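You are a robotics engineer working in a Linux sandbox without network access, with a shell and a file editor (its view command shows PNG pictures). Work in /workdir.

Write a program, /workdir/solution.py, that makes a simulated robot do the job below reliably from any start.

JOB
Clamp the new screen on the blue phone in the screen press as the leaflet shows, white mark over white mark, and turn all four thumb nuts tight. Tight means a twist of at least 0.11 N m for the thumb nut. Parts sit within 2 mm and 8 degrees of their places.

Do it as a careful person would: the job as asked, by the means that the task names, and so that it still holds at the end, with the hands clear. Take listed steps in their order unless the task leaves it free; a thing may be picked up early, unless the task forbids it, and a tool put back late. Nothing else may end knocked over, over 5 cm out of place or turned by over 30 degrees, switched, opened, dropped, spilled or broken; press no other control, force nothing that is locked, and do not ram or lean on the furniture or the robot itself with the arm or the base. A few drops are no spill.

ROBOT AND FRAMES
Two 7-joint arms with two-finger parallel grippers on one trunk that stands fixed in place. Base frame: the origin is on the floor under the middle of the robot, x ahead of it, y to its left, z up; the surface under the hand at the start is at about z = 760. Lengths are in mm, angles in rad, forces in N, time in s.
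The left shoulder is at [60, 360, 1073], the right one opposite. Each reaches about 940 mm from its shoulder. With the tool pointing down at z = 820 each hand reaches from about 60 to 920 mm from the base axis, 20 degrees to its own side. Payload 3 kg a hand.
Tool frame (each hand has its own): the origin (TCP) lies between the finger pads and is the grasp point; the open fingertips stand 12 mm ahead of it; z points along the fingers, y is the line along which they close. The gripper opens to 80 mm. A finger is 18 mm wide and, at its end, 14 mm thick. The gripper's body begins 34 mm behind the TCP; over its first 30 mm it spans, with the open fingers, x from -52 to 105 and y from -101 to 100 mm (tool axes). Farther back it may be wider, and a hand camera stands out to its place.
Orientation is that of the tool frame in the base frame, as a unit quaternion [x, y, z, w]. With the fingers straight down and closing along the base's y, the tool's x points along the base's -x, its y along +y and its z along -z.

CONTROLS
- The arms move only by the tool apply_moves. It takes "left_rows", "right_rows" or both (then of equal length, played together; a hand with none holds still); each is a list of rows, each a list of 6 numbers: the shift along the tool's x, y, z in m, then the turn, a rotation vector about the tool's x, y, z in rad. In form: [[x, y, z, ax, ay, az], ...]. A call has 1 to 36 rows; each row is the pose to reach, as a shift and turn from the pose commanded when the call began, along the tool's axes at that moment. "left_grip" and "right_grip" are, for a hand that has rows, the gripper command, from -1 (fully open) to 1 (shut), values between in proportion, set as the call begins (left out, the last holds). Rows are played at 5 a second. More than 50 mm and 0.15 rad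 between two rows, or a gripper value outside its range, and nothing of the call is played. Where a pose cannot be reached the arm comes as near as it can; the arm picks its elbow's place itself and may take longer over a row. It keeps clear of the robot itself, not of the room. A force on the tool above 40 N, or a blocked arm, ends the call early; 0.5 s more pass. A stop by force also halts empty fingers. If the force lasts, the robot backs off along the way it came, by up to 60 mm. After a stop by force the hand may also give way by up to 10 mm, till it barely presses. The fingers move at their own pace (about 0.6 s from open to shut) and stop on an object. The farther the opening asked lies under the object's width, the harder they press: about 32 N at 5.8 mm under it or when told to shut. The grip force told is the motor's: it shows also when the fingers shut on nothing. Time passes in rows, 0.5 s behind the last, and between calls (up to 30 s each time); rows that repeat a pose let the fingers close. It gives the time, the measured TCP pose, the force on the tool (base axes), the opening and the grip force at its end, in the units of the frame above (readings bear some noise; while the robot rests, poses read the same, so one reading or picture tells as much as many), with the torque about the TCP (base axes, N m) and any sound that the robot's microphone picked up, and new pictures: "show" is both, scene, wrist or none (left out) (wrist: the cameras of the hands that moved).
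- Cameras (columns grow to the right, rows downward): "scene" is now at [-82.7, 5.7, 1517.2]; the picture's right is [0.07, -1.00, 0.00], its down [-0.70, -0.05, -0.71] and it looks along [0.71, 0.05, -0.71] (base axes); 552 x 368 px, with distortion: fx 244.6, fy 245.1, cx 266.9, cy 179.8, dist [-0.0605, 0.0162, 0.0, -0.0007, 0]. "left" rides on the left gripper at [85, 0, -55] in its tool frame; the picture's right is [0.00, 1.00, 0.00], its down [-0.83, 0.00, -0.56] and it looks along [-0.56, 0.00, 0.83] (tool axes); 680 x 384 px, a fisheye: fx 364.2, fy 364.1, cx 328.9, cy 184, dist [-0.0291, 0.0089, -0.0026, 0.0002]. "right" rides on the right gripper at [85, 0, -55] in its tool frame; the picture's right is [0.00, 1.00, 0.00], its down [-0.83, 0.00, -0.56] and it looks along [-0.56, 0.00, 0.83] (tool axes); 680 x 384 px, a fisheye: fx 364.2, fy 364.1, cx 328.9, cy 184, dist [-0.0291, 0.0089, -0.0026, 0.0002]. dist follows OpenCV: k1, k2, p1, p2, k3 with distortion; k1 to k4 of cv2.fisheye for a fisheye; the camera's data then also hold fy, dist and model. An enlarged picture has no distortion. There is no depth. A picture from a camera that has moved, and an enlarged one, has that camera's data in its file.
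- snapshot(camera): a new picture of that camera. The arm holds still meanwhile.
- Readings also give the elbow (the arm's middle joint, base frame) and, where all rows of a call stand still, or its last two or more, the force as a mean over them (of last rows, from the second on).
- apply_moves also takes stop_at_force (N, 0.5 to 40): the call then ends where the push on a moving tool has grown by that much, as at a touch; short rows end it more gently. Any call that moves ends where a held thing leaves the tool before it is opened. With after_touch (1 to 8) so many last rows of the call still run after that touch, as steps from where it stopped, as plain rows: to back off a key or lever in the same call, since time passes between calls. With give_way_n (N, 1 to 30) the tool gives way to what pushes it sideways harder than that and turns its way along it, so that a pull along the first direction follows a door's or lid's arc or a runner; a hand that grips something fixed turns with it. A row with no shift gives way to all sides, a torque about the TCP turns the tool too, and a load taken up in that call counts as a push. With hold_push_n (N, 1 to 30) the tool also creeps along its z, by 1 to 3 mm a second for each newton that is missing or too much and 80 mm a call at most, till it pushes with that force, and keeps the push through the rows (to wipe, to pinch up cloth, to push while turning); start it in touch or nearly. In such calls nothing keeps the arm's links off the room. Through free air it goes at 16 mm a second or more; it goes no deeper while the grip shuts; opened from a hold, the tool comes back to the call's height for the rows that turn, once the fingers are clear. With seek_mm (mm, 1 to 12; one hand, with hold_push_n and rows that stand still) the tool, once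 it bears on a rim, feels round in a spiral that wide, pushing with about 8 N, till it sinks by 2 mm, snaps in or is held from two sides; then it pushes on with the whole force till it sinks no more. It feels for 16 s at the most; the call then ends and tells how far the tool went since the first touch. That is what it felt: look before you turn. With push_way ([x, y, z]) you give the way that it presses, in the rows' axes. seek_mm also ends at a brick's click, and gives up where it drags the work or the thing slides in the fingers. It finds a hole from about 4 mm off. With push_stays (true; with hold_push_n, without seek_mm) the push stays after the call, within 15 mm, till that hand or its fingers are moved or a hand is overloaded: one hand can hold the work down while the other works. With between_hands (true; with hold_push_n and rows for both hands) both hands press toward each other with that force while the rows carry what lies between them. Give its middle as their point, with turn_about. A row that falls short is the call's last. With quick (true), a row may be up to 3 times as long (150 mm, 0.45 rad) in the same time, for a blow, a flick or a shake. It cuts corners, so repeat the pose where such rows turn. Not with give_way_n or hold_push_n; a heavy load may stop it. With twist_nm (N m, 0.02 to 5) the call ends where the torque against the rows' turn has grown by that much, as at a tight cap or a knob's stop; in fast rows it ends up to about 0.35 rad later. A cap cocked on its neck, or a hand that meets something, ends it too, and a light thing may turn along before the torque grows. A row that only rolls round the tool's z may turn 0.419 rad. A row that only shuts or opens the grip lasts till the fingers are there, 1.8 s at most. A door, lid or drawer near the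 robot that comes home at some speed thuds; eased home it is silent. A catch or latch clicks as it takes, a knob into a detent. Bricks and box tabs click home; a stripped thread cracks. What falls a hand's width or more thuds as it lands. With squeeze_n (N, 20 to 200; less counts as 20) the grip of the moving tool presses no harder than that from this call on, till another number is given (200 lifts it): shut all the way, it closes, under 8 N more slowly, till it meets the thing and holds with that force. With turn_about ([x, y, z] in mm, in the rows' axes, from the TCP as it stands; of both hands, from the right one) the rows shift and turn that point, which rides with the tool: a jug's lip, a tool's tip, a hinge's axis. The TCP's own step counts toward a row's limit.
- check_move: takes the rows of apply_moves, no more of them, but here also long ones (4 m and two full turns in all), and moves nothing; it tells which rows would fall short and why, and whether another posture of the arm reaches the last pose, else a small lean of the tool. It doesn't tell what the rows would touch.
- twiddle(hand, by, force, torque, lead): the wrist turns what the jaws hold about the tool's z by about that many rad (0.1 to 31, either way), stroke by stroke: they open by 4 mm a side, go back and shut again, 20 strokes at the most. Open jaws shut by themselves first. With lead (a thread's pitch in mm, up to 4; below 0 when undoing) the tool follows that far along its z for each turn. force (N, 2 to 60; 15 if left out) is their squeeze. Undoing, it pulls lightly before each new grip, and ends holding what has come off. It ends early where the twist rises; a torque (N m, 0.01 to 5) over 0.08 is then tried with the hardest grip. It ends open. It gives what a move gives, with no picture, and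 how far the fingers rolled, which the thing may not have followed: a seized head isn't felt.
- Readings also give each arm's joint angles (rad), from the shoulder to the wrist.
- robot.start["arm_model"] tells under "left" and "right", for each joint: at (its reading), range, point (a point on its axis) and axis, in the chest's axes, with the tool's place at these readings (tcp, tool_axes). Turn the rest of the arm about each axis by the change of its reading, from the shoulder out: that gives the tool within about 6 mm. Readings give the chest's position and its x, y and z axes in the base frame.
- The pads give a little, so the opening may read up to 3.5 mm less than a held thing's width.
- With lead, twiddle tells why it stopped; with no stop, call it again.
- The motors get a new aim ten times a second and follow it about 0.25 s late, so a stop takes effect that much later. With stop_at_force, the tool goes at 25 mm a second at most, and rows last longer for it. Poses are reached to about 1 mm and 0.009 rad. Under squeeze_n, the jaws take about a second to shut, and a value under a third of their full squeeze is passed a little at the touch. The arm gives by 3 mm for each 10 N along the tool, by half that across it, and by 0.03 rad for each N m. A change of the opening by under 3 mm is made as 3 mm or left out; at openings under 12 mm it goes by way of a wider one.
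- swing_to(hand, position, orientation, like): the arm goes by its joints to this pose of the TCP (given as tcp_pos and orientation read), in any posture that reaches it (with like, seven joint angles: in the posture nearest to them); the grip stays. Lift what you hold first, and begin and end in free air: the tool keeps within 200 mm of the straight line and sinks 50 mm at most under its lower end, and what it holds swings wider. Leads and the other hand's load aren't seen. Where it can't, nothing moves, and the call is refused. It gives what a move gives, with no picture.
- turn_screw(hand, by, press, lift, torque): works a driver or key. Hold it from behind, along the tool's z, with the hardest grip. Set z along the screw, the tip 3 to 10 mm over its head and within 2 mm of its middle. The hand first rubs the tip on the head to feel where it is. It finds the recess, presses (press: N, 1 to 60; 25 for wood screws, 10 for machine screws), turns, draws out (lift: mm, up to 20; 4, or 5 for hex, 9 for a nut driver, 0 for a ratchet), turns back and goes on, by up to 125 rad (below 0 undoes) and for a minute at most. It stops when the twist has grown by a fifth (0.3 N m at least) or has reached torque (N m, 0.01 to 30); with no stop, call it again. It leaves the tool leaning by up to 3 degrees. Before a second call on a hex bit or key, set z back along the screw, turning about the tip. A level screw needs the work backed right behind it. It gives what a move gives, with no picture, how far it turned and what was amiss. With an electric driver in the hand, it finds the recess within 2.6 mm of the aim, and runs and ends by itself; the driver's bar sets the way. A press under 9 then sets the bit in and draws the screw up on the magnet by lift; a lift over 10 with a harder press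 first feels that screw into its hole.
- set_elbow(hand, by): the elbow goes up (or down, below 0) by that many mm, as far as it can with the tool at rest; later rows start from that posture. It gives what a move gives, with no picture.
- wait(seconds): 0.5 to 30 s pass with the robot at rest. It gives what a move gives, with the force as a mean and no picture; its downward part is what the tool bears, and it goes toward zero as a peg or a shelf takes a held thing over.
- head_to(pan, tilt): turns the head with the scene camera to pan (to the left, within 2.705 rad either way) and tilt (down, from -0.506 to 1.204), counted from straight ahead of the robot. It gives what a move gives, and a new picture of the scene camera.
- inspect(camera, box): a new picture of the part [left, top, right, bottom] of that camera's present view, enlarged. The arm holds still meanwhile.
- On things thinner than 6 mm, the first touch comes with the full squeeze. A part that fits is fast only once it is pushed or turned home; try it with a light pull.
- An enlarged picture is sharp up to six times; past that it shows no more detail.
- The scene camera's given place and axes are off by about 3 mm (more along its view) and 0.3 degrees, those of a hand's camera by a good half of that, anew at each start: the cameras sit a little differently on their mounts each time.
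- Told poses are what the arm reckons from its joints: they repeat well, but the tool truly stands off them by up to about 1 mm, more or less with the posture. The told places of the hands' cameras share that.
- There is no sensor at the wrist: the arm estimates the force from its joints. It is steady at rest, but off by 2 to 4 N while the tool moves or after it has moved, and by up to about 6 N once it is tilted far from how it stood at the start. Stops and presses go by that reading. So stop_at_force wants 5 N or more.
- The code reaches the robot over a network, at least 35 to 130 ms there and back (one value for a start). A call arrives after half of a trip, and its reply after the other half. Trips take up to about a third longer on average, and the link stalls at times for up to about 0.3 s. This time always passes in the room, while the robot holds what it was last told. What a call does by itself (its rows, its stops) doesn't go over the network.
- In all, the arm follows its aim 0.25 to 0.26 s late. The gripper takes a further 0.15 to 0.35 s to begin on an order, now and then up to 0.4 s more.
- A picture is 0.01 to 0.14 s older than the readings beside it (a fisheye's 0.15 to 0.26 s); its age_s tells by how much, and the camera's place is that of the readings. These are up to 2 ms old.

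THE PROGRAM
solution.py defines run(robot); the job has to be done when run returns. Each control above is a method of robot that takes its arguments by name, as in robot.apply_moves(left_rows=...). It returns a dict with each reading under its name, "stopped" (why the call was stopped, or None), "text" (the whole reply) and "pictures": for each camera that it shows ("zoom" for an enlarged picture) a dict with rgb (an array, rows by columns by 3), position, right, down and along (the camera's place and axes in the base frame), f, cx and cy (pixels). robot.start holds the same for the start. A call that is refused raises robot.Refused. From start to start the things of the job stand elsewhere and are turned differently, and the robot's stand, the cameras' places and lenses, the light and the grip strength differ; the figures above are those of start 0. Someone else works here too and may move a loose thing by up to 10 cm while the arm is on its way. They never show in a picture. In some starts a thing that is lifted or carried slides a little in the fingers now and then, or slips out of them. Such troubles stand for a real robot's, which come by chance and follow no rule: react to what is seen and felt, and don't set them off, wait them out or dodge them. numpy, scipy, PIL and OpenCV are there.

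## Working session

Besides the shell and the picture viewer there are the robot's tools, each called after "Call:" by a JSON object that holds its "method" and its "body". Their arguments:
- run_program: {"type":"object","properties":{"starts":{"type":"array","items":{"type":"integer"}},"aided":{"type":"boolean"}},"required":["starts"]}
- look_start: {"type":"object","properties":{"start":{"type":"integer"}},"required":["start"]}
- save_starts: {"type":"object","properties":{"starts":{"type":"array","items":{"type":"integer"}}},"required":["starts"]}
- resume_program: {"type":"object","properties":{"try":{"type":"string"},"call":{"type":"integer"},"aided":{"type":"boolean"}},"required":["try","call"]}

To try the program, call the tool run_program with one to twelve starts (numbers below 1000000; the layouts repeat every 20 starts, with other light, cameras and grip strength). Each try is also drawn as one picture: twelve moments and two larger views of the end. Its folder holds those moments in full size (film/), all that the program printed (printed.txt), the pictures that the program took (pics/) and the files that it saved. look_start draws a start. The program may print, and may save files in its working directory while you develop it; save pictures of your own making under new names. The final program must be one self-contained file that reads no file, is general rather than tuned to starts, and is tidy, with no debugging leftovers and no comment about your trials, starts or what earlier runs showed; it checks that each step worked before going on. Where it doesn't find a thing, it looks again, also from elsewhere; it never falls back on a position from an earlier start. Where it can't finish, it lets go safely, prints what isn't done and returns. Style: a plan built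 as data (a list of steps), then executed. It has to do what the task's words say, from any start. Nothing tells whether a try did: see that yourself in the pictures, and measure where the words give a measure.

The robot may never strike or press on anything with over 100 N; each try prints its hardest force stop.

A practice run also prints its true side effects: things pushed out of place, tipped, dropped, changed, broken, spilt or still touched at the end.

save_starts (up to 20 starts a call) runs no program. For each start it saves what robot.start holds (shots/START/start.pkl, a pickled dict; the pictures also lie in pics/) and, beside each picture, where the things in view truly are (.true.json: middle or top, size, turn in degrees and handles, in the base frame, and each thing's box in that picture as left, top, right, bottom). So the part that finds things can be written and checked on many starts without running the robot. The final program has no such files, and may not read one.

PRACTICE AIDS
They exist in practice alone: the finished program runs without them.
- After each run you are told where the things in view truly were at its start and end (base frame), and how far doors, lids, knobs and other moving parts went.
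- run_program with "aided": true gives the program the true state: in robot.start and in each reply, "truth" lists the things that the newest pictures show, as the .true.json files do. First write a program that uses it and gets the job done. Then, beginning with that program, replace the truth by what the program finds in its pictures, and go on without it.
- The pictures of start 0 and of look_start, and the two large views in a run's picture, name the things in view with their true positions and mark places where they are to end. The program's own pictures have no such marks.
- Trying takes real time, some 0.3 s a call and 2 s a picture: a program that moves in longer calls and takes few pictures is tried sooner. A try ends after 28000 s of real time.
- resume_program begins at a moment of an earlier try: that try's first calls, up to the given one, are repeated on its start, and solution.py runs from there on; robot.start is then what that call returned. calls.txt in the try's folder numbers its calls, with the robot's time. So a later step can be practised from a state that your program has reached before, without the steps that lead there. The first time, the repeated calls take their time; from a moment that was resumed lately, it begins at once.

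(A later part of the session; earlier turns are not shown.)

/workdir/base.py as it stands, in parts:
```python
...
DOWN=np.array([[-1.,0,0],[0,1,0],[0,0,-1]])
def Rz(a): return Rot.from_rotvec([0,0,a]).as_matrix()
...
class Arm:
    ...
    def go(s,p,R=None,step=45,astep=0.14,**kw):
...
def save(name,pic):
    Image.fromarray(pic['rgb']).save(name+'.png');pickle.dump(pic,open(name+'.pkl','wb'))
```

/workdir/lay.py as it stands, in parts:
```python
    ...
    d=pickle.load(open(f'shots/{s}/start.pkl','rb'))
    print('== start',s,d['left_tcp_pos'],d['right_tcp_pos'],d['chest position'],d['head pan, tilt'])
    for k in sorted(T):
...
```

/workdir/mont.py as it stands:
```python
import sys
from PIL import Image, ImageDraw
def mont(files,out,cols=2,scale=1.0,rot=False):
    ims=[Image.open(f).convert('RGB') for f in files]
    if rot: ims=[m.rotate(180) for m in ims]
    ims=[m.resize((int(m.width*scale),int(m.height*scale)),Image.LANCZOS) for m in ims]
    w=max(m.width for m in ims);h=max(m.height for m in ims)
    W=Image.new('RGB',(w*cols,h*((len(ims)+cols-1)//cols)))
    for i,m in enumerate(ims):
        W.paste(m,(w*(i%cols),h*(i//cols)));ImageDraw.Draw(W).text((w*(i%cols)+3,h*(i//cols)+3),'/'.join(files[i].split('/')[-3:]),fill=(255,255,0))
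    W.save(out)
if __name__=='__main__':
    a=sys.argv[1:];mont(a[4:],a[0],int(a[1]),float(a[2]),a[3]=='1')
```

View /workdir/pics/a.png

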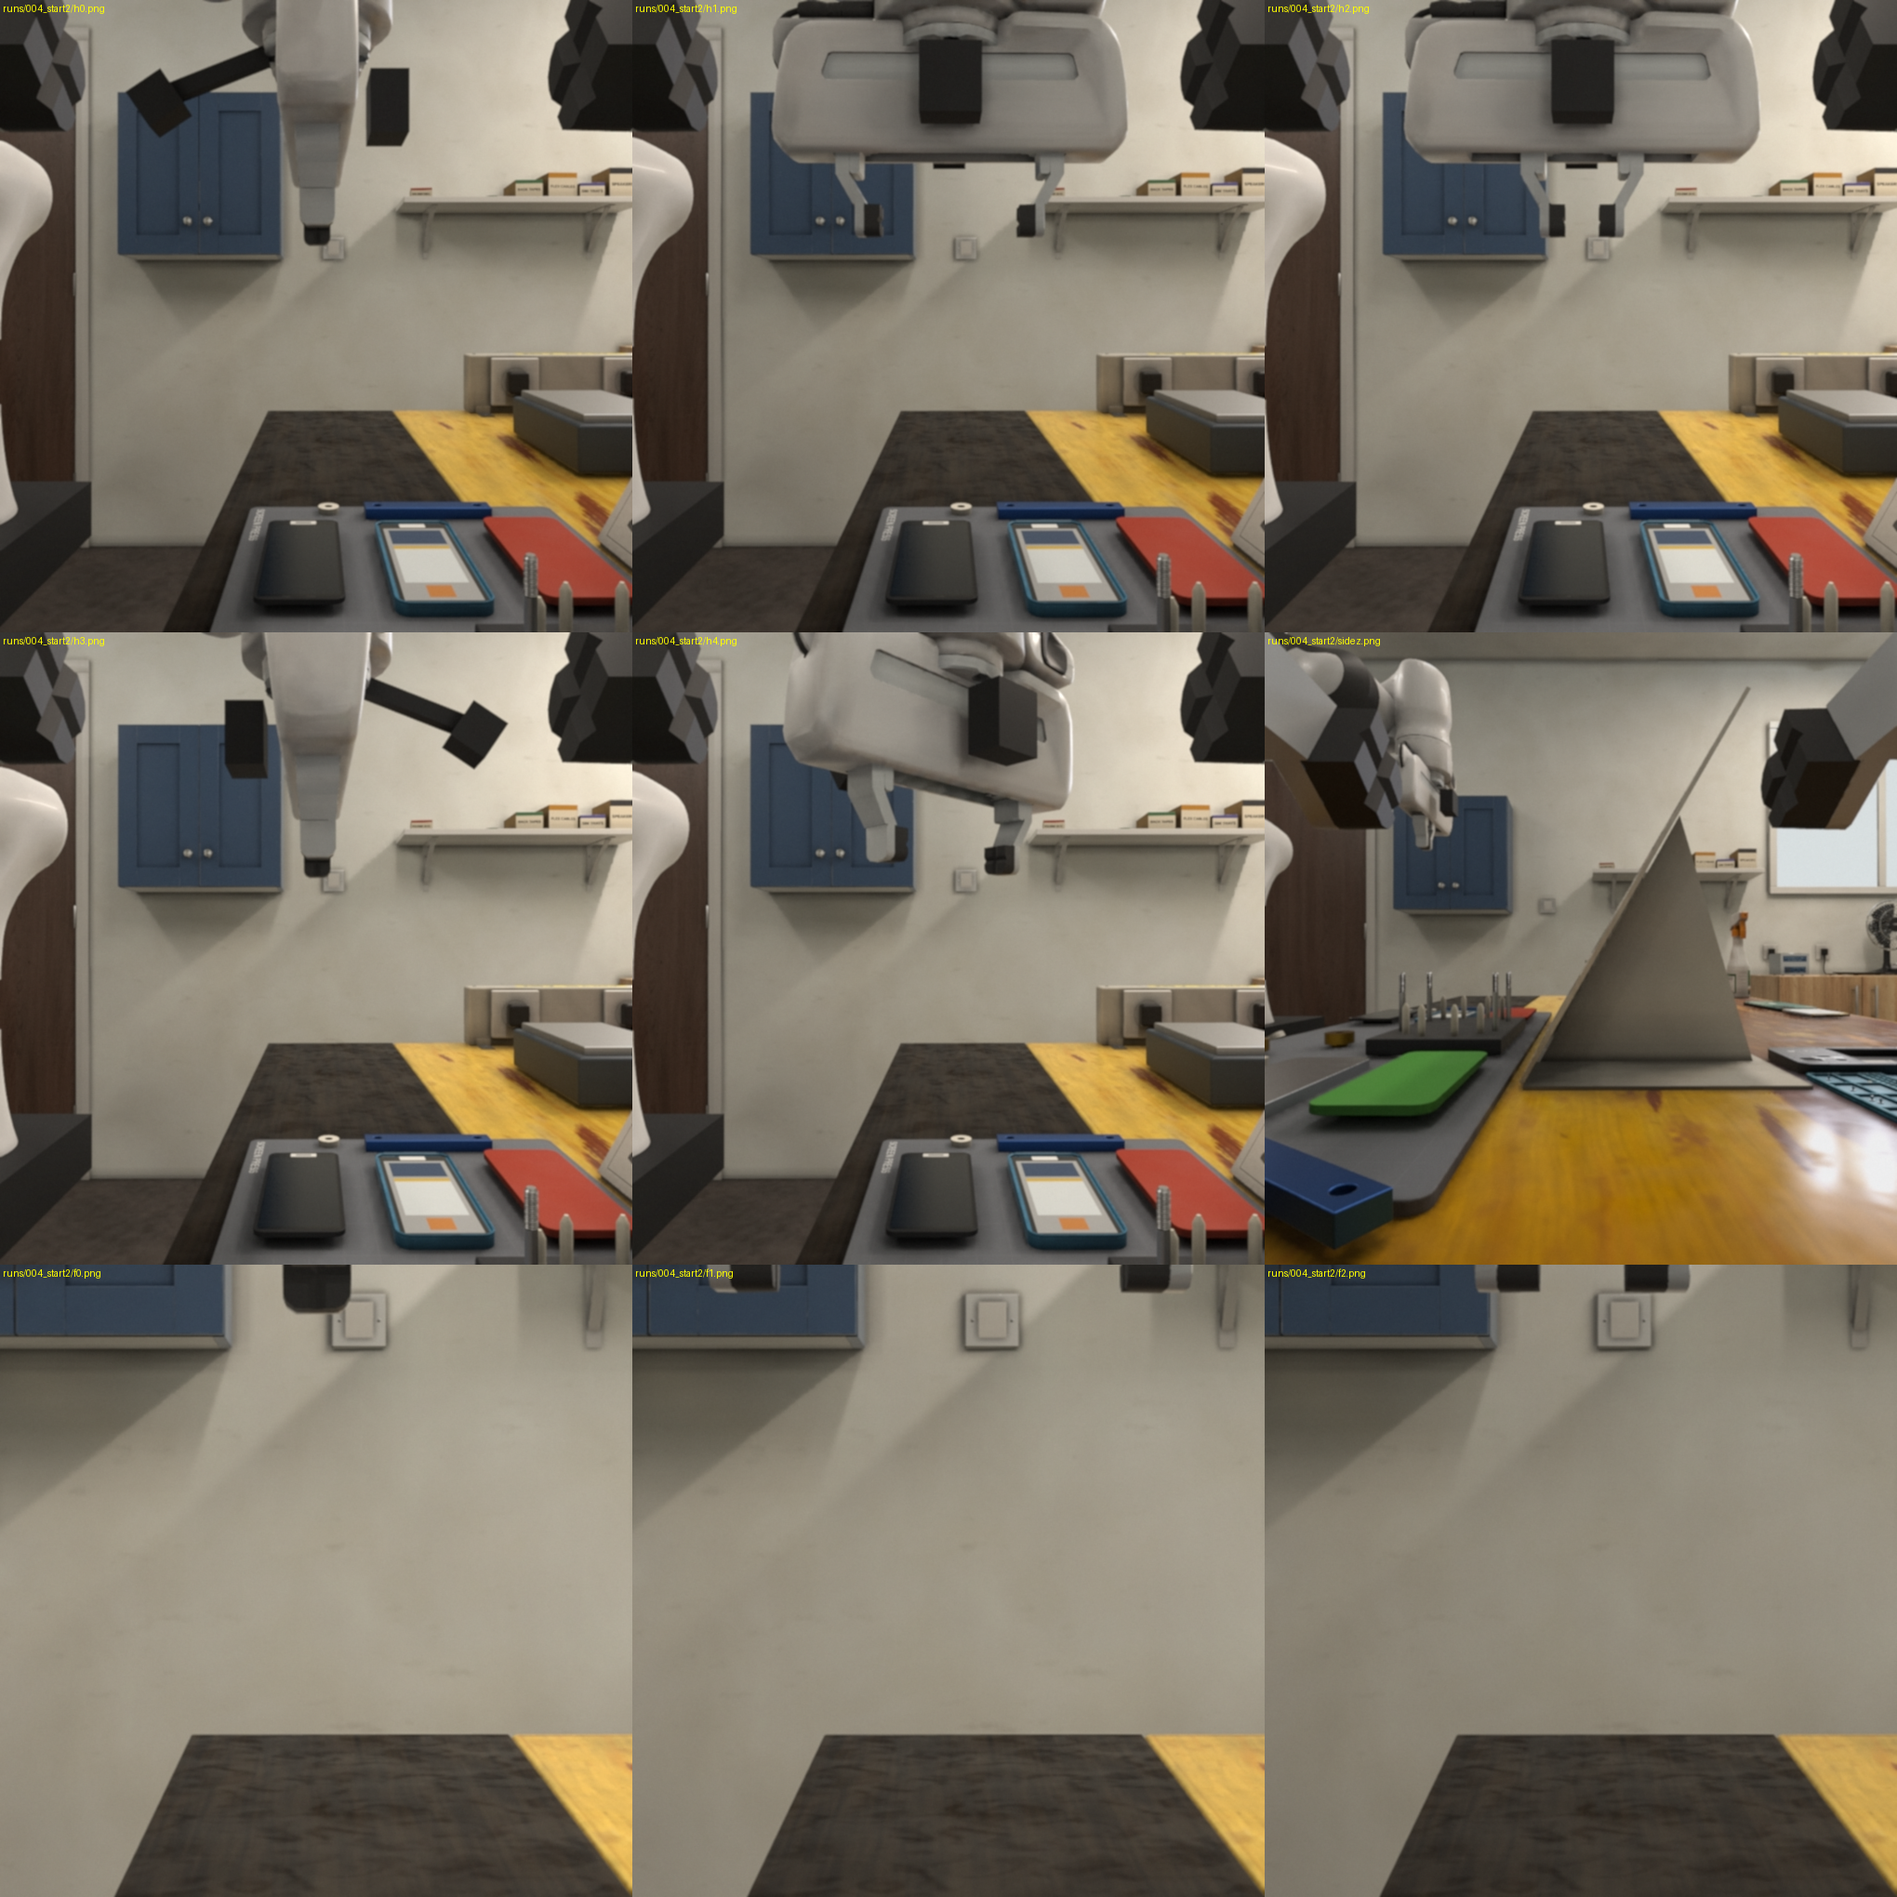

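```bash
cd /workdir; cat > geo.py <<'E'
import numpy as np, cv2, json, pickle
from PIL import Image
def load(f):
    if f.endswith('.pkl'): return pickle.load(open(f,'rb'))
    p=json.load(open(f[:-4]+'.json'));p={k:(np.array(v) if isinstance(v,list) else v) for k,v in p.items()};p['rgb']=np.array(Image.open(f).convert('RGB'));return p
def project(p,X):
    X=np.asarray(X,float);d=X-p['position'];c=np.stack([d@p['right'],d@p['down'],d@p['along']],-1)
    m=p.get('model');z=np.maximum(c[...,2],1e-6)
    if m=='fisheye':
        r=np.hypot(c[...,0],c[...,1]);t=np.arctan2(r,c[...,2]);k=p['dist'];t2=t*t
        s=t*(1+t2*(k[0]+t2*(k[1]+t2*(k[2]+t2*k[3]))))/np.maximum(r,1e-9);x=c[...,0]*s;y=c[...,1]*s
    else:
        x=c[...,0]/z;y=c[...,1]/z
        if m=='radial':
            k=p['dist'];r2=x*x+y*y;s=1+r2*(k[0]+r2*(k[1]+r2*k[4]))
            x,y=x*s+2*k[2]*x*y+k[3]*(r2+2*x*x),y*s+k[2]*(r2+2*y*y)+2*k[3]*x*y
    return np.stack([p['f']*x+p['cx'],p.get('fy',p['f'])*y+p['cy']],-1)
def ortho(p,o,u,v,ru,rv,s):
    a=np.arange(ru[0],ru[1],s);b=np.arange(rv[0],rv[1],s)
    X=np.array(o,float)+a[None,:,None]*np.array(u,float)+b[:,None,None]*np.array(v,float)
    q=project(p,X).astype(np.float32)
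    return cv2.remap(p['rgb'],q[...,0],q[...,1],cv2.INTER_CUBIC)
def grid(im,ru,rv,s,st=10):
    im=im.copy()
    for a in np.arange(np.ceil(ru[0]/st)*st,ru[1],st):
        x=int(round((a-ru[0])/s));im[::4,min(x,im.shape[1]-1)]=(255,0,255);cv2.putText(im,str(int(a)),(x+1,10),0,0.35,(0,255,255))
    for a in np.arange(np.ceil(rv[0]/st)*st,rv[1],st):
        x=int(round((a-rv[0])/s));im[min(x,im.shape[0]-1),::4]=(255,0,255);cv2.putText(im,str(int(a)),(1,x-1),0,0.35,(0,255,255))
    return im
E
python3 - <<'E'
from geo import *
R='runs/004_start2/'
ims=[]
for k in (0,1):
    p=load(R+f'h{k}.pkl');ru=(-120,120);rv=(-130,30)
    ims.append(grid(ortho(p,[430,120,1000],[1,0,0],[0,0,-1],ru,rv,0.2),ru,rv,0.2))
Image.fromarray(np.vstack(ims)).save('pics/a.png')
p=load(R+'sidez.pkl');ru=(600,860);rv=(-1040,-740)
a=grid(ortho(p,[0,-180,0],[1,0,0],[0,0,-1],ru,rv,0.3),ru,rv,0.3,20)
b=np.array(Image.open(R+'pics/033_zoom.png').convert('RGB').resize((1000,1000)))
Image.fromarray(np.hstack([a[:1000],b])).save('pics/b.png')
E
```

```text
(no output)
```

View /workdir/pics/a.png

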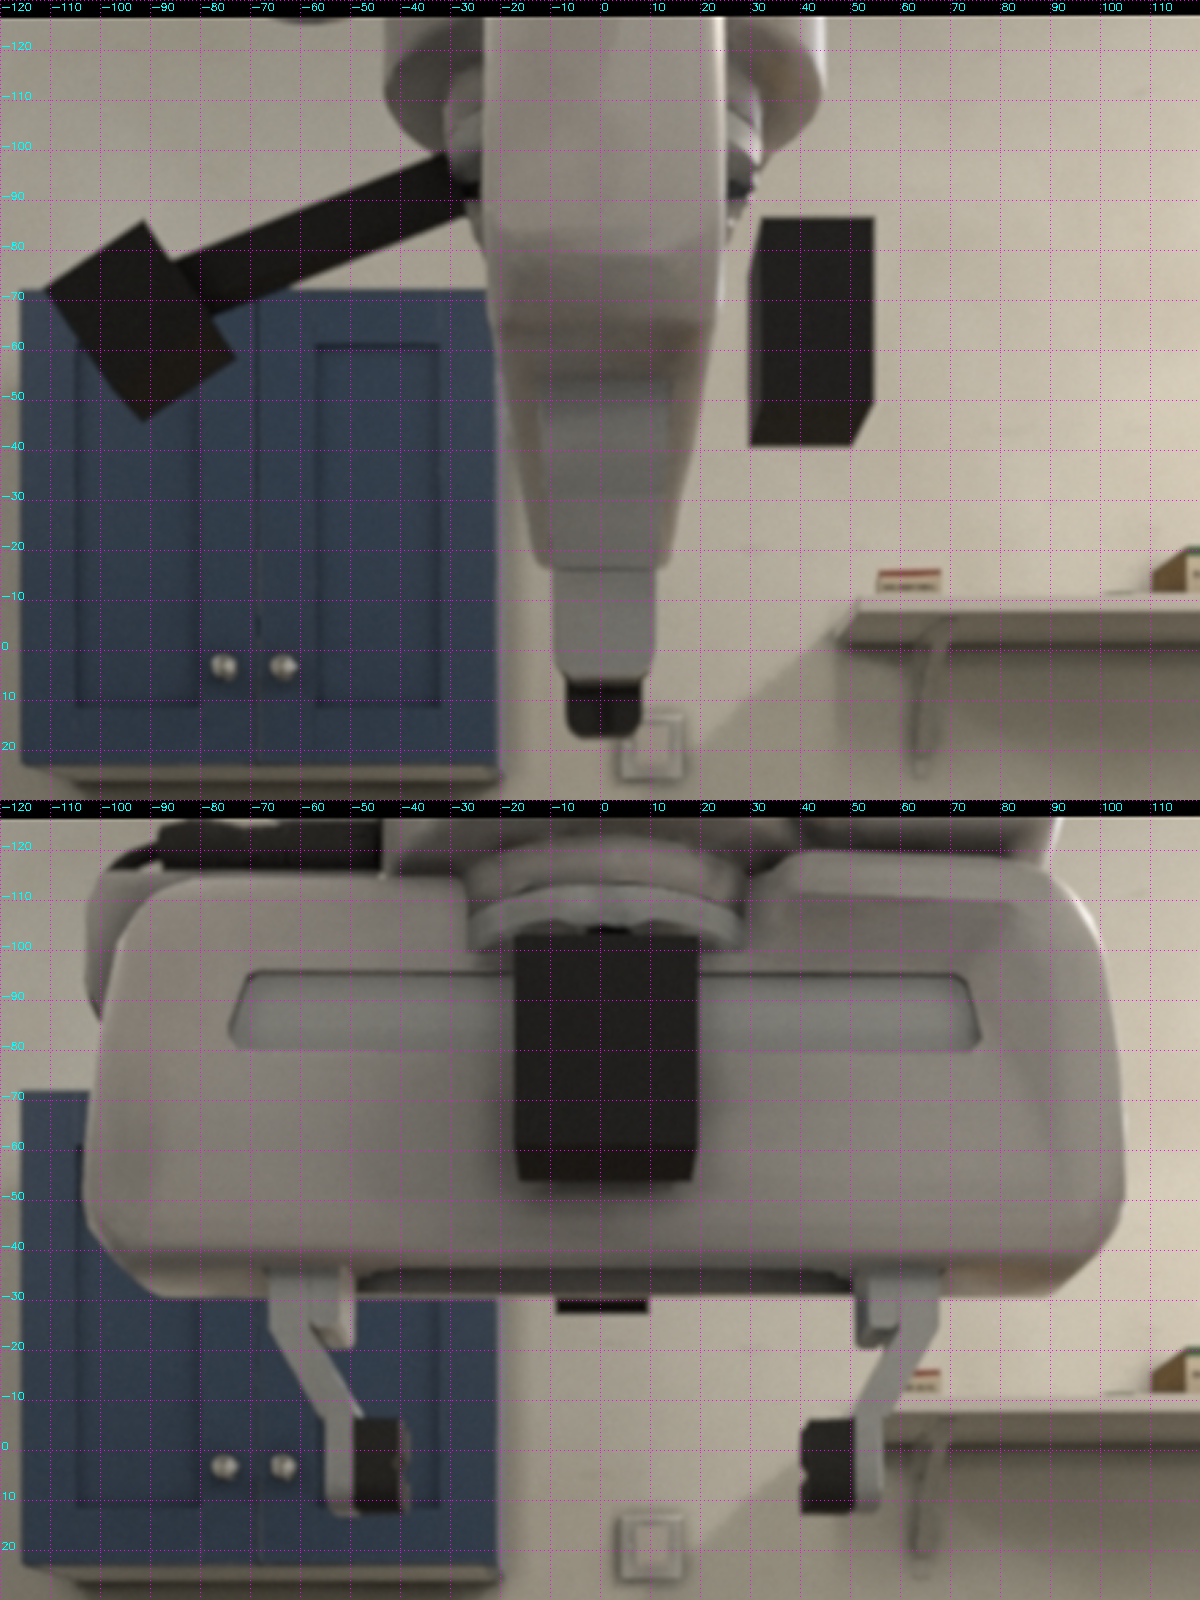

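View /workdir/pics/b.png

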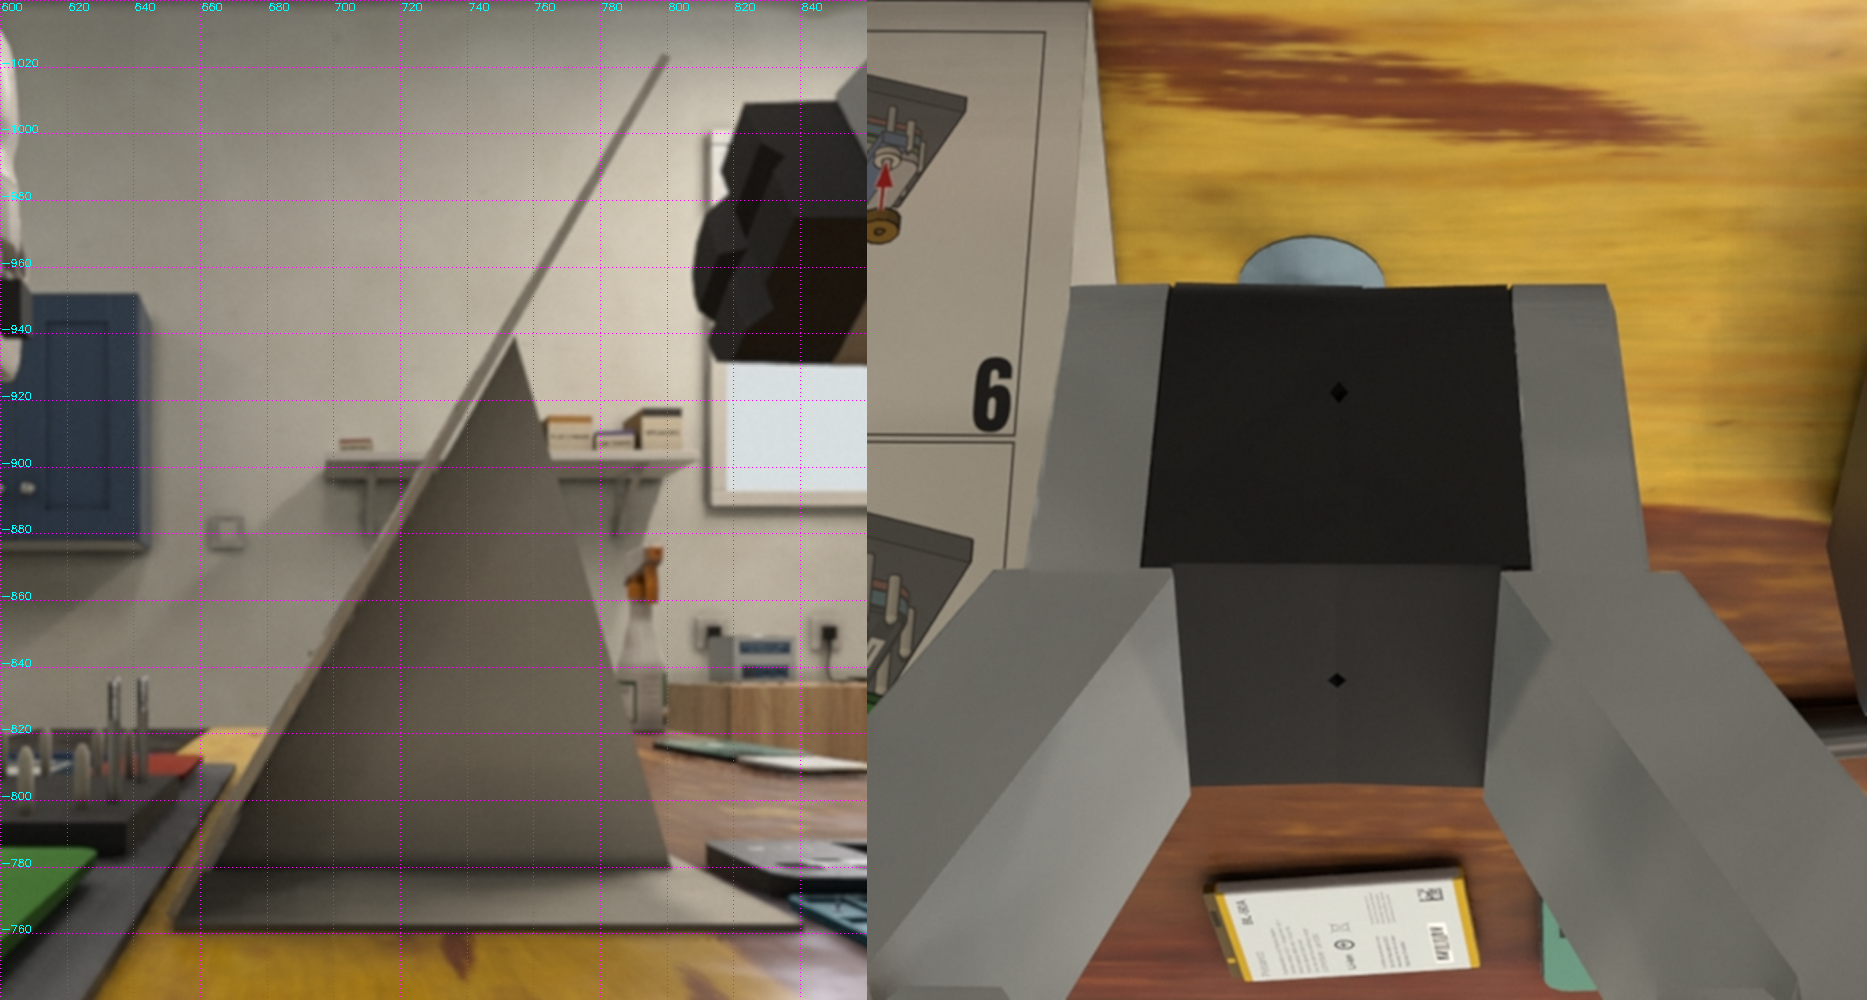

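```bash
cd /workdir; cat >> base.py <<'E'
def project(p,X):
    X=np.asarray(X,float);d=X-p['position'];c=np.stack([d@p['right'],d@p['down'],d@p['along']],-1)
    m=p.get('model');z=np.maximum(c[...,2],1e-6)
    if m=='fisheye':
        r=np.hypot(c[...,0],c[...,1]);t=np.arctan2(r,c[...,2]);k=p['dist'];t2=t*t
        s=t*(1+t2*(k[0]+t2*(k[1]+t2*(k[2]+t2*k[3]))))/np.maximum(r,1e-9);x=c[...,0]*s;y=c[...,1]*s
    else:
        x=c[...,0]/z;y=c[...,1]/z
    return np.stack([p['f']*x+p['cx'],p.get('fy',p['f'])*y+p['cy']],-1)
def zoom(robot,A,pts,name,m=6):
    c=dict(robot.start['pictures'][A.side]);R0=Rot.from_quat(robot.start[A.side+'_orientation']).as_matrix();p0=np.array(robot.start[A.side+'_tcp_pos'])
    M=A.R@R0.T
    c['position']=A.p+M@(c['position']-p0)
    for k in('right','down','along'): c[k]=M@c[k]
    q=project(c,pts);lo=np.maximum(q.min(0)-m,0);hi=np.minimum(q.max(0)+m,[680,384])
    o=robot.inspect(camera=A.side,box=[int(lo[0]),int(lo[1]),int(hi[0]),int(hi[1])]);p=o['pictures']['zoom']
    w=robot.wait(seconds=0.5)
    p['tcp']=np.array(w[A.side+'_tcp_pos']);p['quat']=np.array(w[A.side+'_orientation'])
    print(name,lo,hi,p['rgb'].shape,p['f'],p['cx'],p['cy'],p['position'],p['along'],p['tcp'],p['quat'])
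    save(name,p);return o
def box(c,h): return np.array([[c[0]+a*h[0],c[1]+b*h[1],c[2]+d*h[2]] for a in(-1,1) for b in(-1,1) for d in(-1,1)],float)
E
cat base.py > solution.py; cat >> solution.py <<'E'
def run(robot):
    L=Arm(robot,'left');Rr=Arm(robot,'right')
    Rr.go([450,-400,1050])
    P=np.array([567,-10,801.]);k=0
    for yaw,off,z in [(0,30,890),(0,60,930),(-45,30,890),(-90,30,900),(-135,40,910),(-180,50,910),(40,30,890)]:
        R=Rz(np.radians(yaw))@DOWN
        L.go([P[0]-R[0,0]*(off-20),P[1]-R[1,0]*(off-20),z],R);robot.wait(seconds=0.5)
        zoom(robot,L,box(P,(56,88,35)),f'p{k}',0);k+=1
    for name,c,h in [('nut',(462,-41,773),(16,16,8)),('was',(440,302,769),(12,12,4)),('wast',(366,15,767),(12,12,8)),('bar',(525,292,771),(56,12,5)),('pho',(505,185,771),(32,72,5)),('scr',(419,185,775),(30,70,3)),('bed',(591,185,775),(32,72,3))]:
        for j,(yaw,off,z) in enumerate([(0,30,850),(-90,30,860)]):
            R=Rz(np.radians(yaw))@DOWN
            L.go([c[0]-R[0,0]*off,c[1]-R[1,0]*off,z+(20 if h[0]>20 else 0)],R);robot.wait(seconds=0.5)
            zoom(robot,L,box(c,h),f'{name}{j}')
E
```

```text
(no output)
```

Call:
{"method": "run_program", "body": {"starts": [2]}}

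```text
start 2: the program ran to its end; ended at 110 s after 85 calls; force stops 0; side effects: none; picture: runs/005_start2/film.png
truly, at the start (base frame, mm): bed pad middle [591.0, 185.0, 775.0], turned -90.0 degrees; screenless phone middle [505.0, 185.0, 771.0], turned -90.0 degrees; new screen middle [419.0, 185.0, 775.0], turned -90.0 degrees; cushion pad middle [591.0, -205.0, 775.0], turned -90.0 degrees; press plate middle [505.0, -205.0, 770.0], turned -90.0 degrees; clamp bar middle [525.0, 292.0, 771.0], turned -90.0 degrees; clamp bar middle [584.0, -331.0, 771.0], turned 57.0 degrees; thick washer middle [363.0, -53.0, 766.0], turned 112.0 degrees; thick washer middle [366.0, 15.0, 767.0], turned -109.0 degrees; thick washer middle [440.0, 302.0, 769.0], turned 166.0 degrees; thick washer middle [441.0, -128.0, 769.0], turned 171.0 degrees; thumb nut middle [410.0, -86.0, 773.0], turned 1.0 degrees; thumb nut middle [462.0, -41.0, 773.0], turned 113.0 degrees; thumb nut middle [378.0, -173.0, 773.0], turned 147.0 degrees; thumb nut middle [500.0, -305.0, 773.0], turned 2.0 degrees; suction cup middle [750.0, 290.0, 781.0], turned 90.0 degrees
truly, at the end (base frame, mm): bed pad middle [591.0, 185.0, 775.0], turned -90.0 degrees; screenless phone middle [505.0, 185.0, 771.0], turned -90.0 degrees; new screen middle [419.0, 185.0, 775.0], turned -90.0 degrees; cushion pad middle [591.0, -205.0, 775.0], turned -90.0 degrees; press plate middle [505.0, -205.0, 770.0], turned -90.0 degrees; clamp bar middle [525.0, 292.0, 771.0], turned -90.0 degrees; clamp bar middle [584.0, -331.0, 771.0], turned 57.0 degrees; thick washer middle [363.0, -53.0, 766.0], turned 112.0 degrees; thick washer middle [366.0, 15.0, 767.0], turned -109.0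 degrees; thick washer middle [440.0, 302.0, 769.0], turned 166.0 degrees; thick washer middle [441.0, -128.0, 769.0], turned 171.0 degrees; thumb nut middle [410.0, -86.0, 773.0], turned 1.0 degrees; thumb nut middle [462.0, -41.0, 773.0], turned 113.0 degrees; thumb nut middle [378.0, -173.0, 773.0], turned 147.0 degrees; thumb nut middle [500.0, -305.0, 773.0], turned 2.0 degrees; job board middle [505.0, -10.0, 766.0], turned -90.0 degrees
52.55175888] [376.7832871  148.86298589] (680, 680, 3) 2393.1 346.3 917.2 [543.6 -87.4 949.4] [ 0.1538  0.5441 -0.8248] [566.1  -5.5 894.9] [-0.606  0.796  0.     0.002]
was0 [290.69091434  68.05283532] [366.3742951 142.3778008] (680, 680, 3) 2536.7 346.1 908.2 [ 554.5 -313.7  943. ] [-0.4208  0.3716 -0.8276] [ 490.3 -257.8  887.9] [ 0.935 -0.354  0.001  0.001]
was1 [292.71201085  61.30396337] [364.40843403 131.94230066] (680, 680, 3) 2536.7 346.7 974.5 [ 497.7 -337.8  949.6] [ 0.1531  0.5412 -0.8268] [ 520.4 -256.6  894.7] [-0.603  0.798  0.001 -0.001]
wast0 [290.25528147  63.90061379] [366.79803411 144.6191555 ] (680, 680, 3) 2536.7 346.1 920.7 [715.3 -43.9 940.1] [-0.5409  0.1532 -0.827 ] [632.9 -20.9 885.4] [ 0.99  -0.138  0.     0.001]
wast1 [292.3275169   57.64234279] [364.78241327 133.93202792] (680, 680, 3) 2536.7 346.1 983.6 [662.1 -88.  948.7] [ 0.0281  0.5613 -0.8272] [665.1  -3.3 893.7] [-0.692  0.722 -0.002  0.002]
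bar0 [291.5740673   0.       ] [365.34889816 204.70332477] (680, 680, 3) 1104.5 342.8 618.7 [ 572.6 -281.7  956.5] [-0.5436  0.1461 -0.8266] [ 489.8 -259.7  901.5] [ 0.991 -0.133  0.     0.002]
bar1 [201.55027828  54.77663278] [455.74886731 119.30867824] (680, 680, 3) 885.4 342.4 594.0 [ 505.4 -320.3  967.4] [ 0.1469  0.5402 -0.8286] [ 526.9 -238.3  912.2] [-0.607  0.794  0.    -0.002]
pho0 [156.51325909  22.99995132] [500.73957641 165.42103462] (680, 680, 3) 606.9 342.1 516.1 [ 619.6 -184.4  957.2] [-0.5404  0.1511 -0.8277] [ 537.2 -161.9  902.2] [ 0.991 -0.133  0.001 -0.002]
pho1 [245.21485778   0.        ] [411.7392804  216.86025903] (680, 680, 3) 1029.8 342.8 587.3 [ 553.  -222.7  966.7] [ 0.1424  0.5445 -0.8265] [ 573.6 -140.3  912. ] [-0.612  0.791  0.001  0.001]
scr0 [159.24204397  29.22874153] [498.00488504 163.9167265 ] (680, 680, 3) 622.3 340.7 513.3 [ 703.  -205.1  957.6] [-0.5399  0.1455 -0.829 ] [ 620.3 -183.6  902.3] [ 0.992 -0.128  0.002 -0.001]
scr1 [249.09810729   0.        ] [407.84747144 216.30601033] (680, 680, 3) 1031.9 342.8 587.2 [ 652.1 -250.3  965.8] [-0.003   0.5592 -0.8291] [ 650.5 -165.7  910.6] [ 0.712 -0.702  0.003 -0.001]
bed0 [154.65194469  25.54833348] [502.59605435 167.46941467] (680, 680, 3) 600.4 341.8 509.5 [ 533.8 -195.8  955.1] [-0.558  -0.0104 -0.8298] [ 448.5 -197.2  899.8] [1.    0.006 0.003 0.003]
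bed1 [244.24145307   0.        ] [412.70092302 219.08672436] (680, 680, 3) 1016.0 342.8 580.0 [ 479.2 -251.8  964.6] [-0.0017  0.5613 -0.8276] [ 477.8 -167.2  909.6] [ 0.711 -0.703  0.002 -0.001]
```

```bash
cd /workdir; R=runs/005_start2; head -12 $R/printed.txt; head -32 $R/calls.txt;  python3 mont.py pics/a.png 3 1 0 $R/p?.png
```

```text
p0 [80.52006499 18.39993003] [576.75479879 276.46412662] (680, 680, 3) 371.7 341.8 395.2 [493.2 -10.  945. ] [ 0.5627 -0.0013 -0.8267] [577.7 -10.2 890. ] [0. 1. 0. 0.]
p1 [123.80324559   0.        ] [533.39111659 182.62259187] (680, 680, 3) 473.6 341.8 494.0 [522.5 -10.  985. ] [ 0.563  -0.0011 -0.8265] [606.8 -10.2 930.2] [0. 1. 0. 0.]
p2 [108.43030465   0.        ] [581.84304942 335.44410471] (680, 680, 3) 387.0 307.3 369.2 [514.7  43.1 944.5] [ 0.3975 -0.398  -0.8268] [574.5 -17.4 889.7] [0.383 0.924 0.001 0.   ]
p3 [158.21821881   0.        ] [498.64315583 304.55723101] (680, 680, 3) 599.2 342.0 411.6 [567.7  65.2 955.3] [-0.001  -0.5604 -0.8283] [567.2 -20.  900.1] [ 0.708  0.707  0.001 -0.001]
p4 [94.00962638  0.        ] [538.12965701 297.40299948] (680, 680, 3) 424.1 367.3 402.3 [614.   36.2 964.9] [-0.3955 -0.3949 -0.8292] [553.3 -24.3 909.6] [ 0.924  0.383  0.001 -0.001]
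p5 [101.49948195   0.        ] [555.70177026 221.01240987] (680, 680, 3) 412.1 341.8 453.3 [622.4 -10.6 964.9] [-0.5624  0.0022 -0.8269] [537.  -10.5 910.1] [ 1.     0.     0.    -0.001]
p6 [79.30741621  0.        ] [558.3022731 332.6504161] (680, 680, 3) 380.8 361.5 371.1 [543.6 -87.4 949.4] [ 0.1538  0.5441 -0.8248] [566.1  -5.5 894.9] [-0.606  0.796  0.     0.002]
nut0 [277.23677255  58.76632341] [379.75985108 160.72672348] (680, 680, 3) 2278.5 345.9 830.5 [543.6 -87.4 949.4] [ 0.1538  0.5441 -0.8248] [566.1  -5.5 894.9] [-0.606  0.796  0.     0.002]
nut1 [280.27567067  52.55175888] [376.7832871  148.86298589] (680, 680, 3) 2393.1 346.3 917.2 [543.6 -87.4 949.4] [ 0.1538  0.5441 -0.8248] [566.1  -5.5 894.9] [-0.606  0.796  0.     0.002]
was0 [290.69091434  68.05283532] [366.3742951 142.3778008] (680, 680, 3) 2536.7 346.1 908.2 [ 554.5 -313.7  943. ] [-0.4208  0.3716 -0.8276] [ 490.3 -257.8  887.9] [ 0.935 -0.354  0.001  0.001]
was1 [292.71201085  61.30396337] [364.40843403 131.94230066] (680, 680, 3) 2536.7 346.7 974.5 [ 497.7 -337.8  949.6] [ 0.1531  0.5412 -0.8268] [ 520.4 -256.6  894.7] [-0.603  0.798  0.001 -0.001]
wast0 [290.25528147  63.90061379] [366.79803411 144.6191555 ] (680, 680, 3) 2536.7 346.1 920.7 [715.3 -43.9 940.1] [-0.5409  0.1532 -0.827 ] [632.9 -20.9 885.4] [ 0.99  -0.138  0.     0.001]
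1 1.8 s apply_moves
2 4.2 s apply_moves
3 5.3 s wait
4 5.5 s inspect
5 6.6 s wait
6 7.9 s apply_moves
7 9.0 s wait
8 9.3 s inspect
9 10.4 s wait
10 12.5 s apply_moves
11 13.6 s wait
12 13.8 s inspect
13 14.9 s wait
14 17.0 s apply_moves
15 18.1 s wait
16 18.2 s inspect
17 19.3 s wait
18 21.4 s apply_moves
19 22.6 s wait
20 22.7 s inspect
21 23.9 s wait
22 25.9 s apply_moves
23 27.1 s wait
24 27.2 s inspect
25 28.3 s wait
26 32.9 s apply_moves
27 34.0 s wait
28 34.2 s inspect
29 35.3 s wait
30 36.4 s apply_moves
31 37.5 s wait
32 37.6 s inspect
```

View /workdir/pics/a.png

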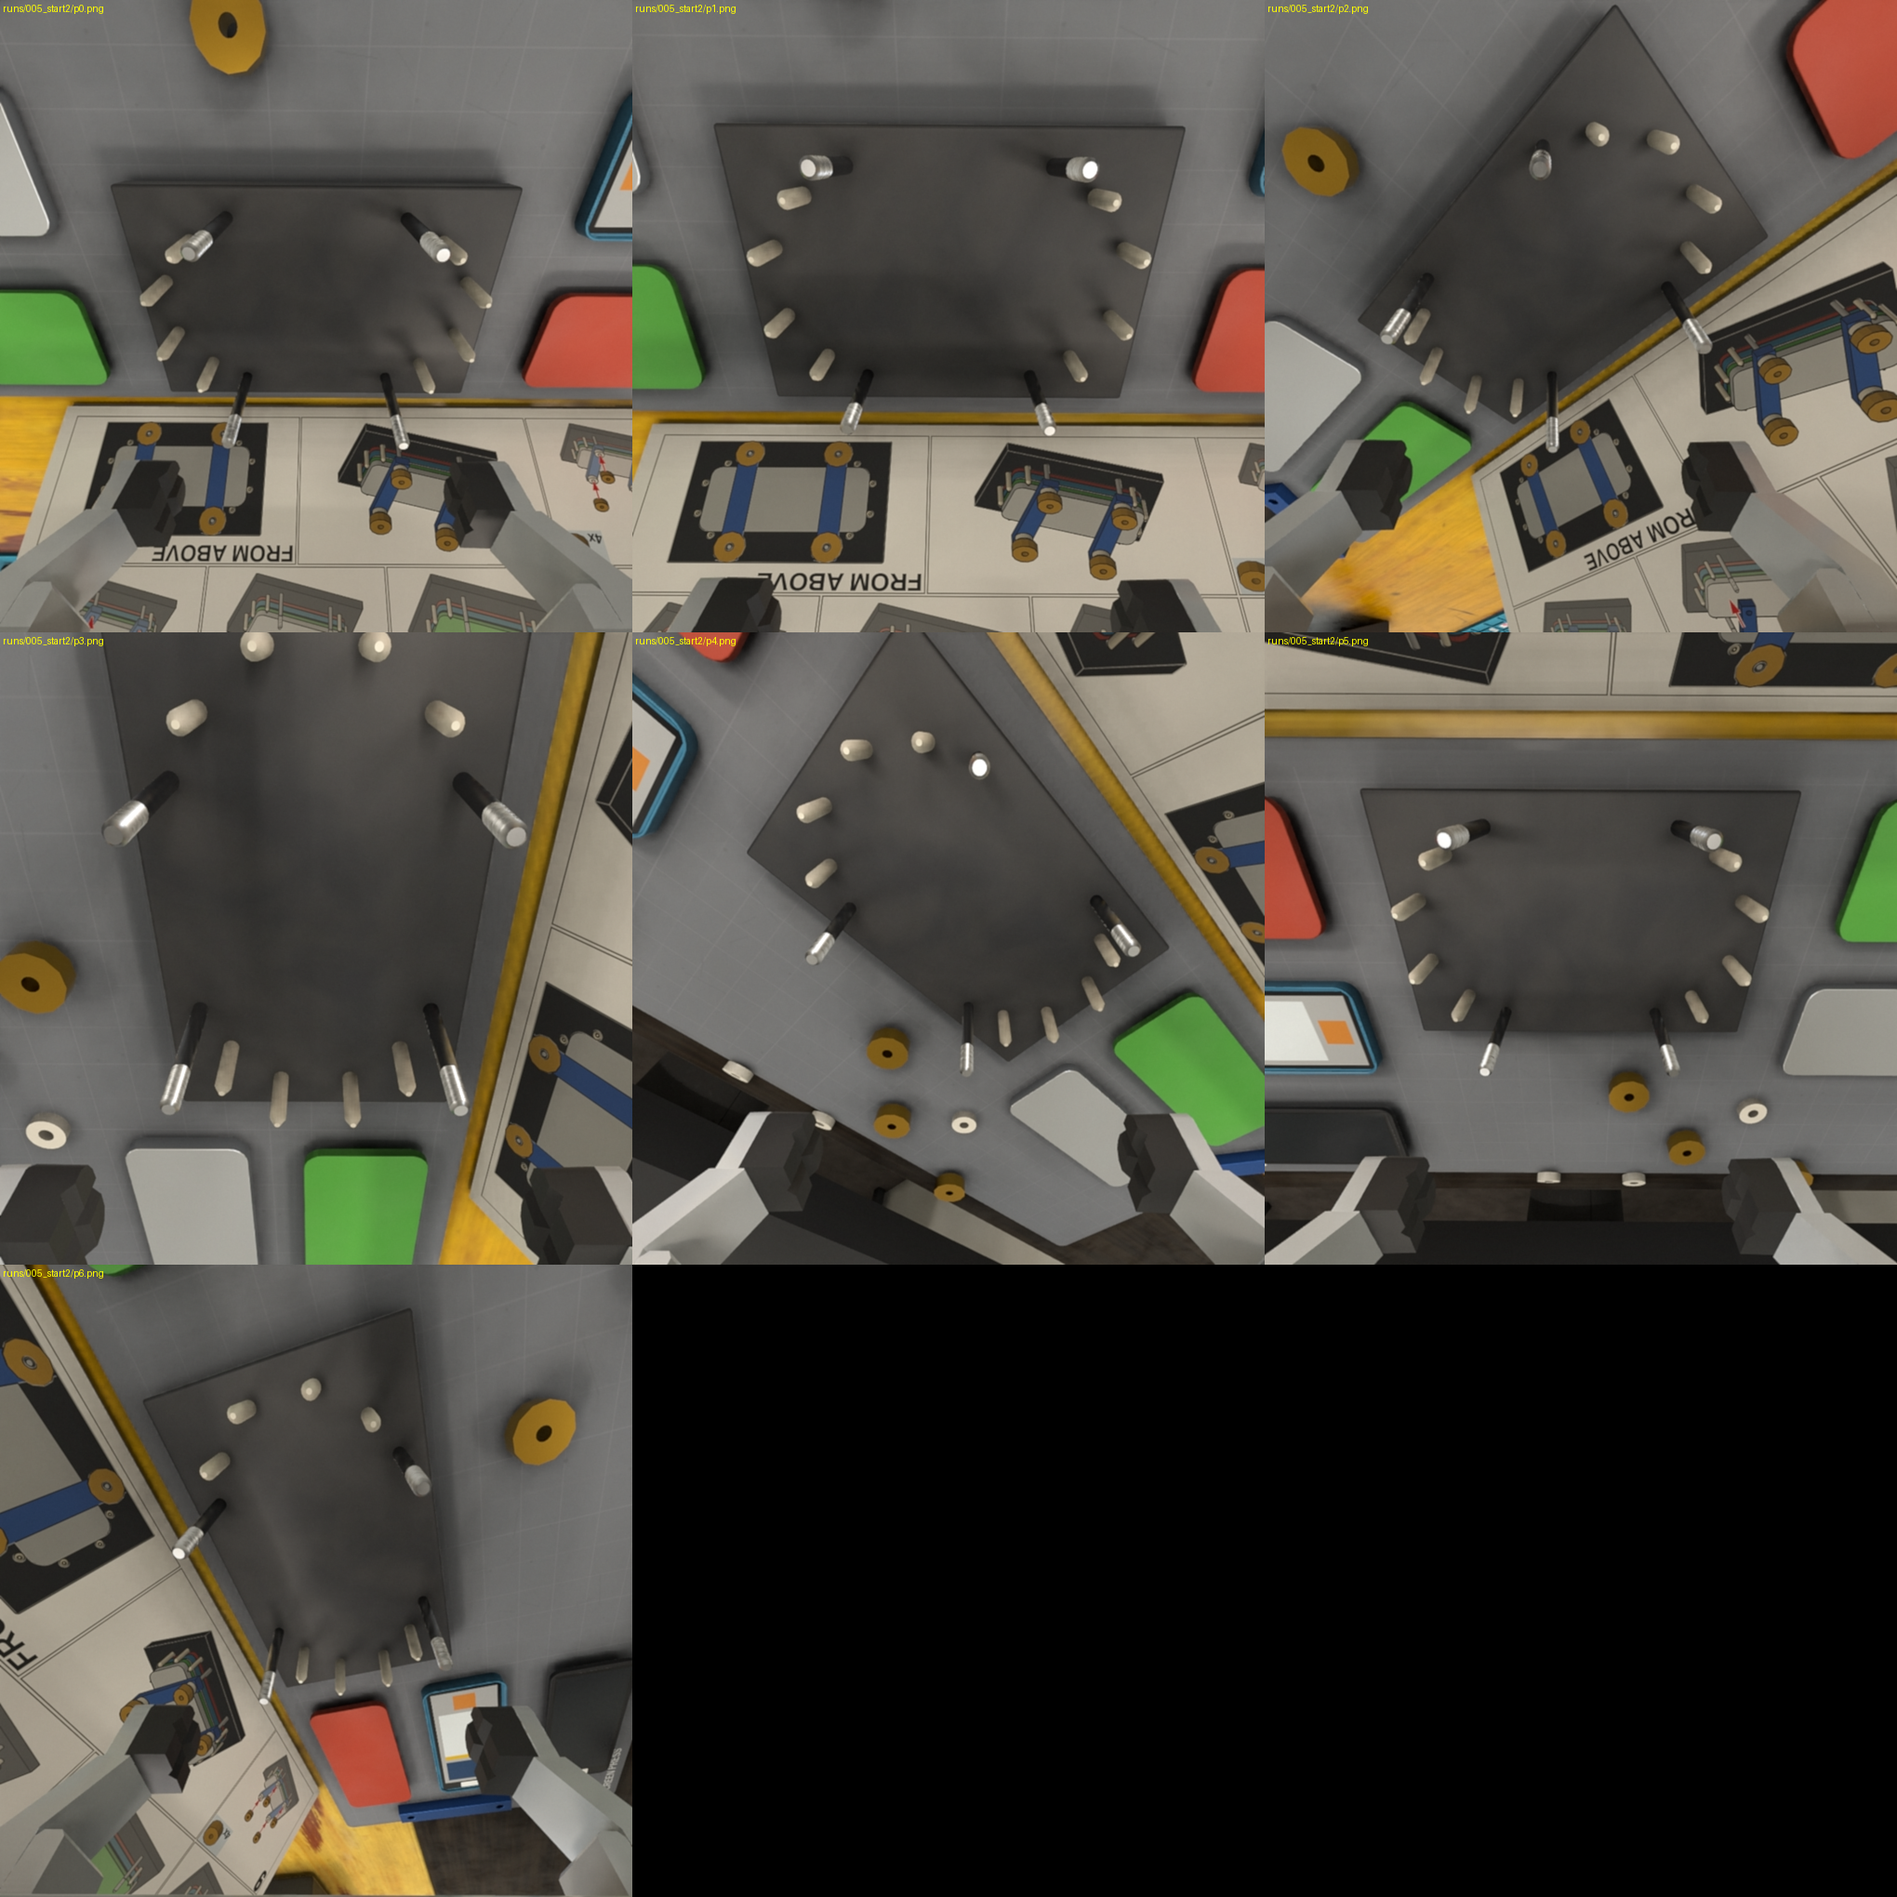

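```bash
cd /workdir; python3 - <<'E'
from geo import *
R='runs/005_start2/'
S=2040/1932
def ray(p,q):
    d=p['along']+p['right']*(q[0]-p['cx'])/p['f']+p['down']*(q[1]-p['cy'])/p['f'];return d/np.linalg.norm(d)
P={k:load(R+f'p{k}.pkl') for k in range(7)}
def tri(obs):
    A=np.zeros((3,3));b=np.zeros(3)
    for k,q in obs:
        q=np.array(q)*S-np.array([680*(k%3),680*(k//3)])
        d=ray(P[k],q);M=np.eye(3)-np.outer(d,d);A+=M;b+=M@P[k]['position']
    return np.linalg.solve(A,b)-[567,-10,0]
print('stud',tri([(0,(451,259)),(1,(1110,173)),(3,(115,850)),(5,(1512,1091)),(4,(827,976))]))
print('stud',tri([(0,(411,453)),(1,(1069,438)),(3,(526,852)),(5,(1471,855)),(4,(997,781))]))
print('stud',tri([(1,(823,171)),(3,(172,1129)),(5,(1703,1089))]))
print('pin',tri([(1,(1136,205)),(3,(179,738)),(5,(1482,1037))]))
print('pin',tri([(1,(1168,265)),(3,(258,657)),(5,(1438,996))]))
print('pin',tri([(1,(1150,341)),(3,(385,657)),(5,(1421,931))]))
print('pin',tri([(1,(1103,386)),(3,(464,738)),(5,(1450,878))]))
print('corner',tri([(0,(531,191)),(1,(1207,129)),(5,(1451,1048))]))
print('corner',tri([(0,(114,188)),(1,(728,127)),(5,(1769,1050))]))
print('corner',tri([(0,(469,399)),(1,(1140,404)),(5,(1386,803))]))
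E
```

```text
stud [-42.267453    40.48896129 834.51552011]
stud [ 43.87378319  39.86543899 834.45589443]
stud [-42.7961628  -39.73224885 833.83998353]
pin [-32.40528613  58.5148047  806.75865999]
pin [-12.97127478  74.44484108 805.459389  ]
pin [ 14.95581247  74.03206508 806.32364838]
pin [ 34.07558591  58.07435586 807.08974559]
corner [-54.28089084  88.03770479 778.3893129 ]
corner [-55.33304233 -87.50528788 779.55491188]
corner [ 57.0679188   87.28638912 778.94923385]
```

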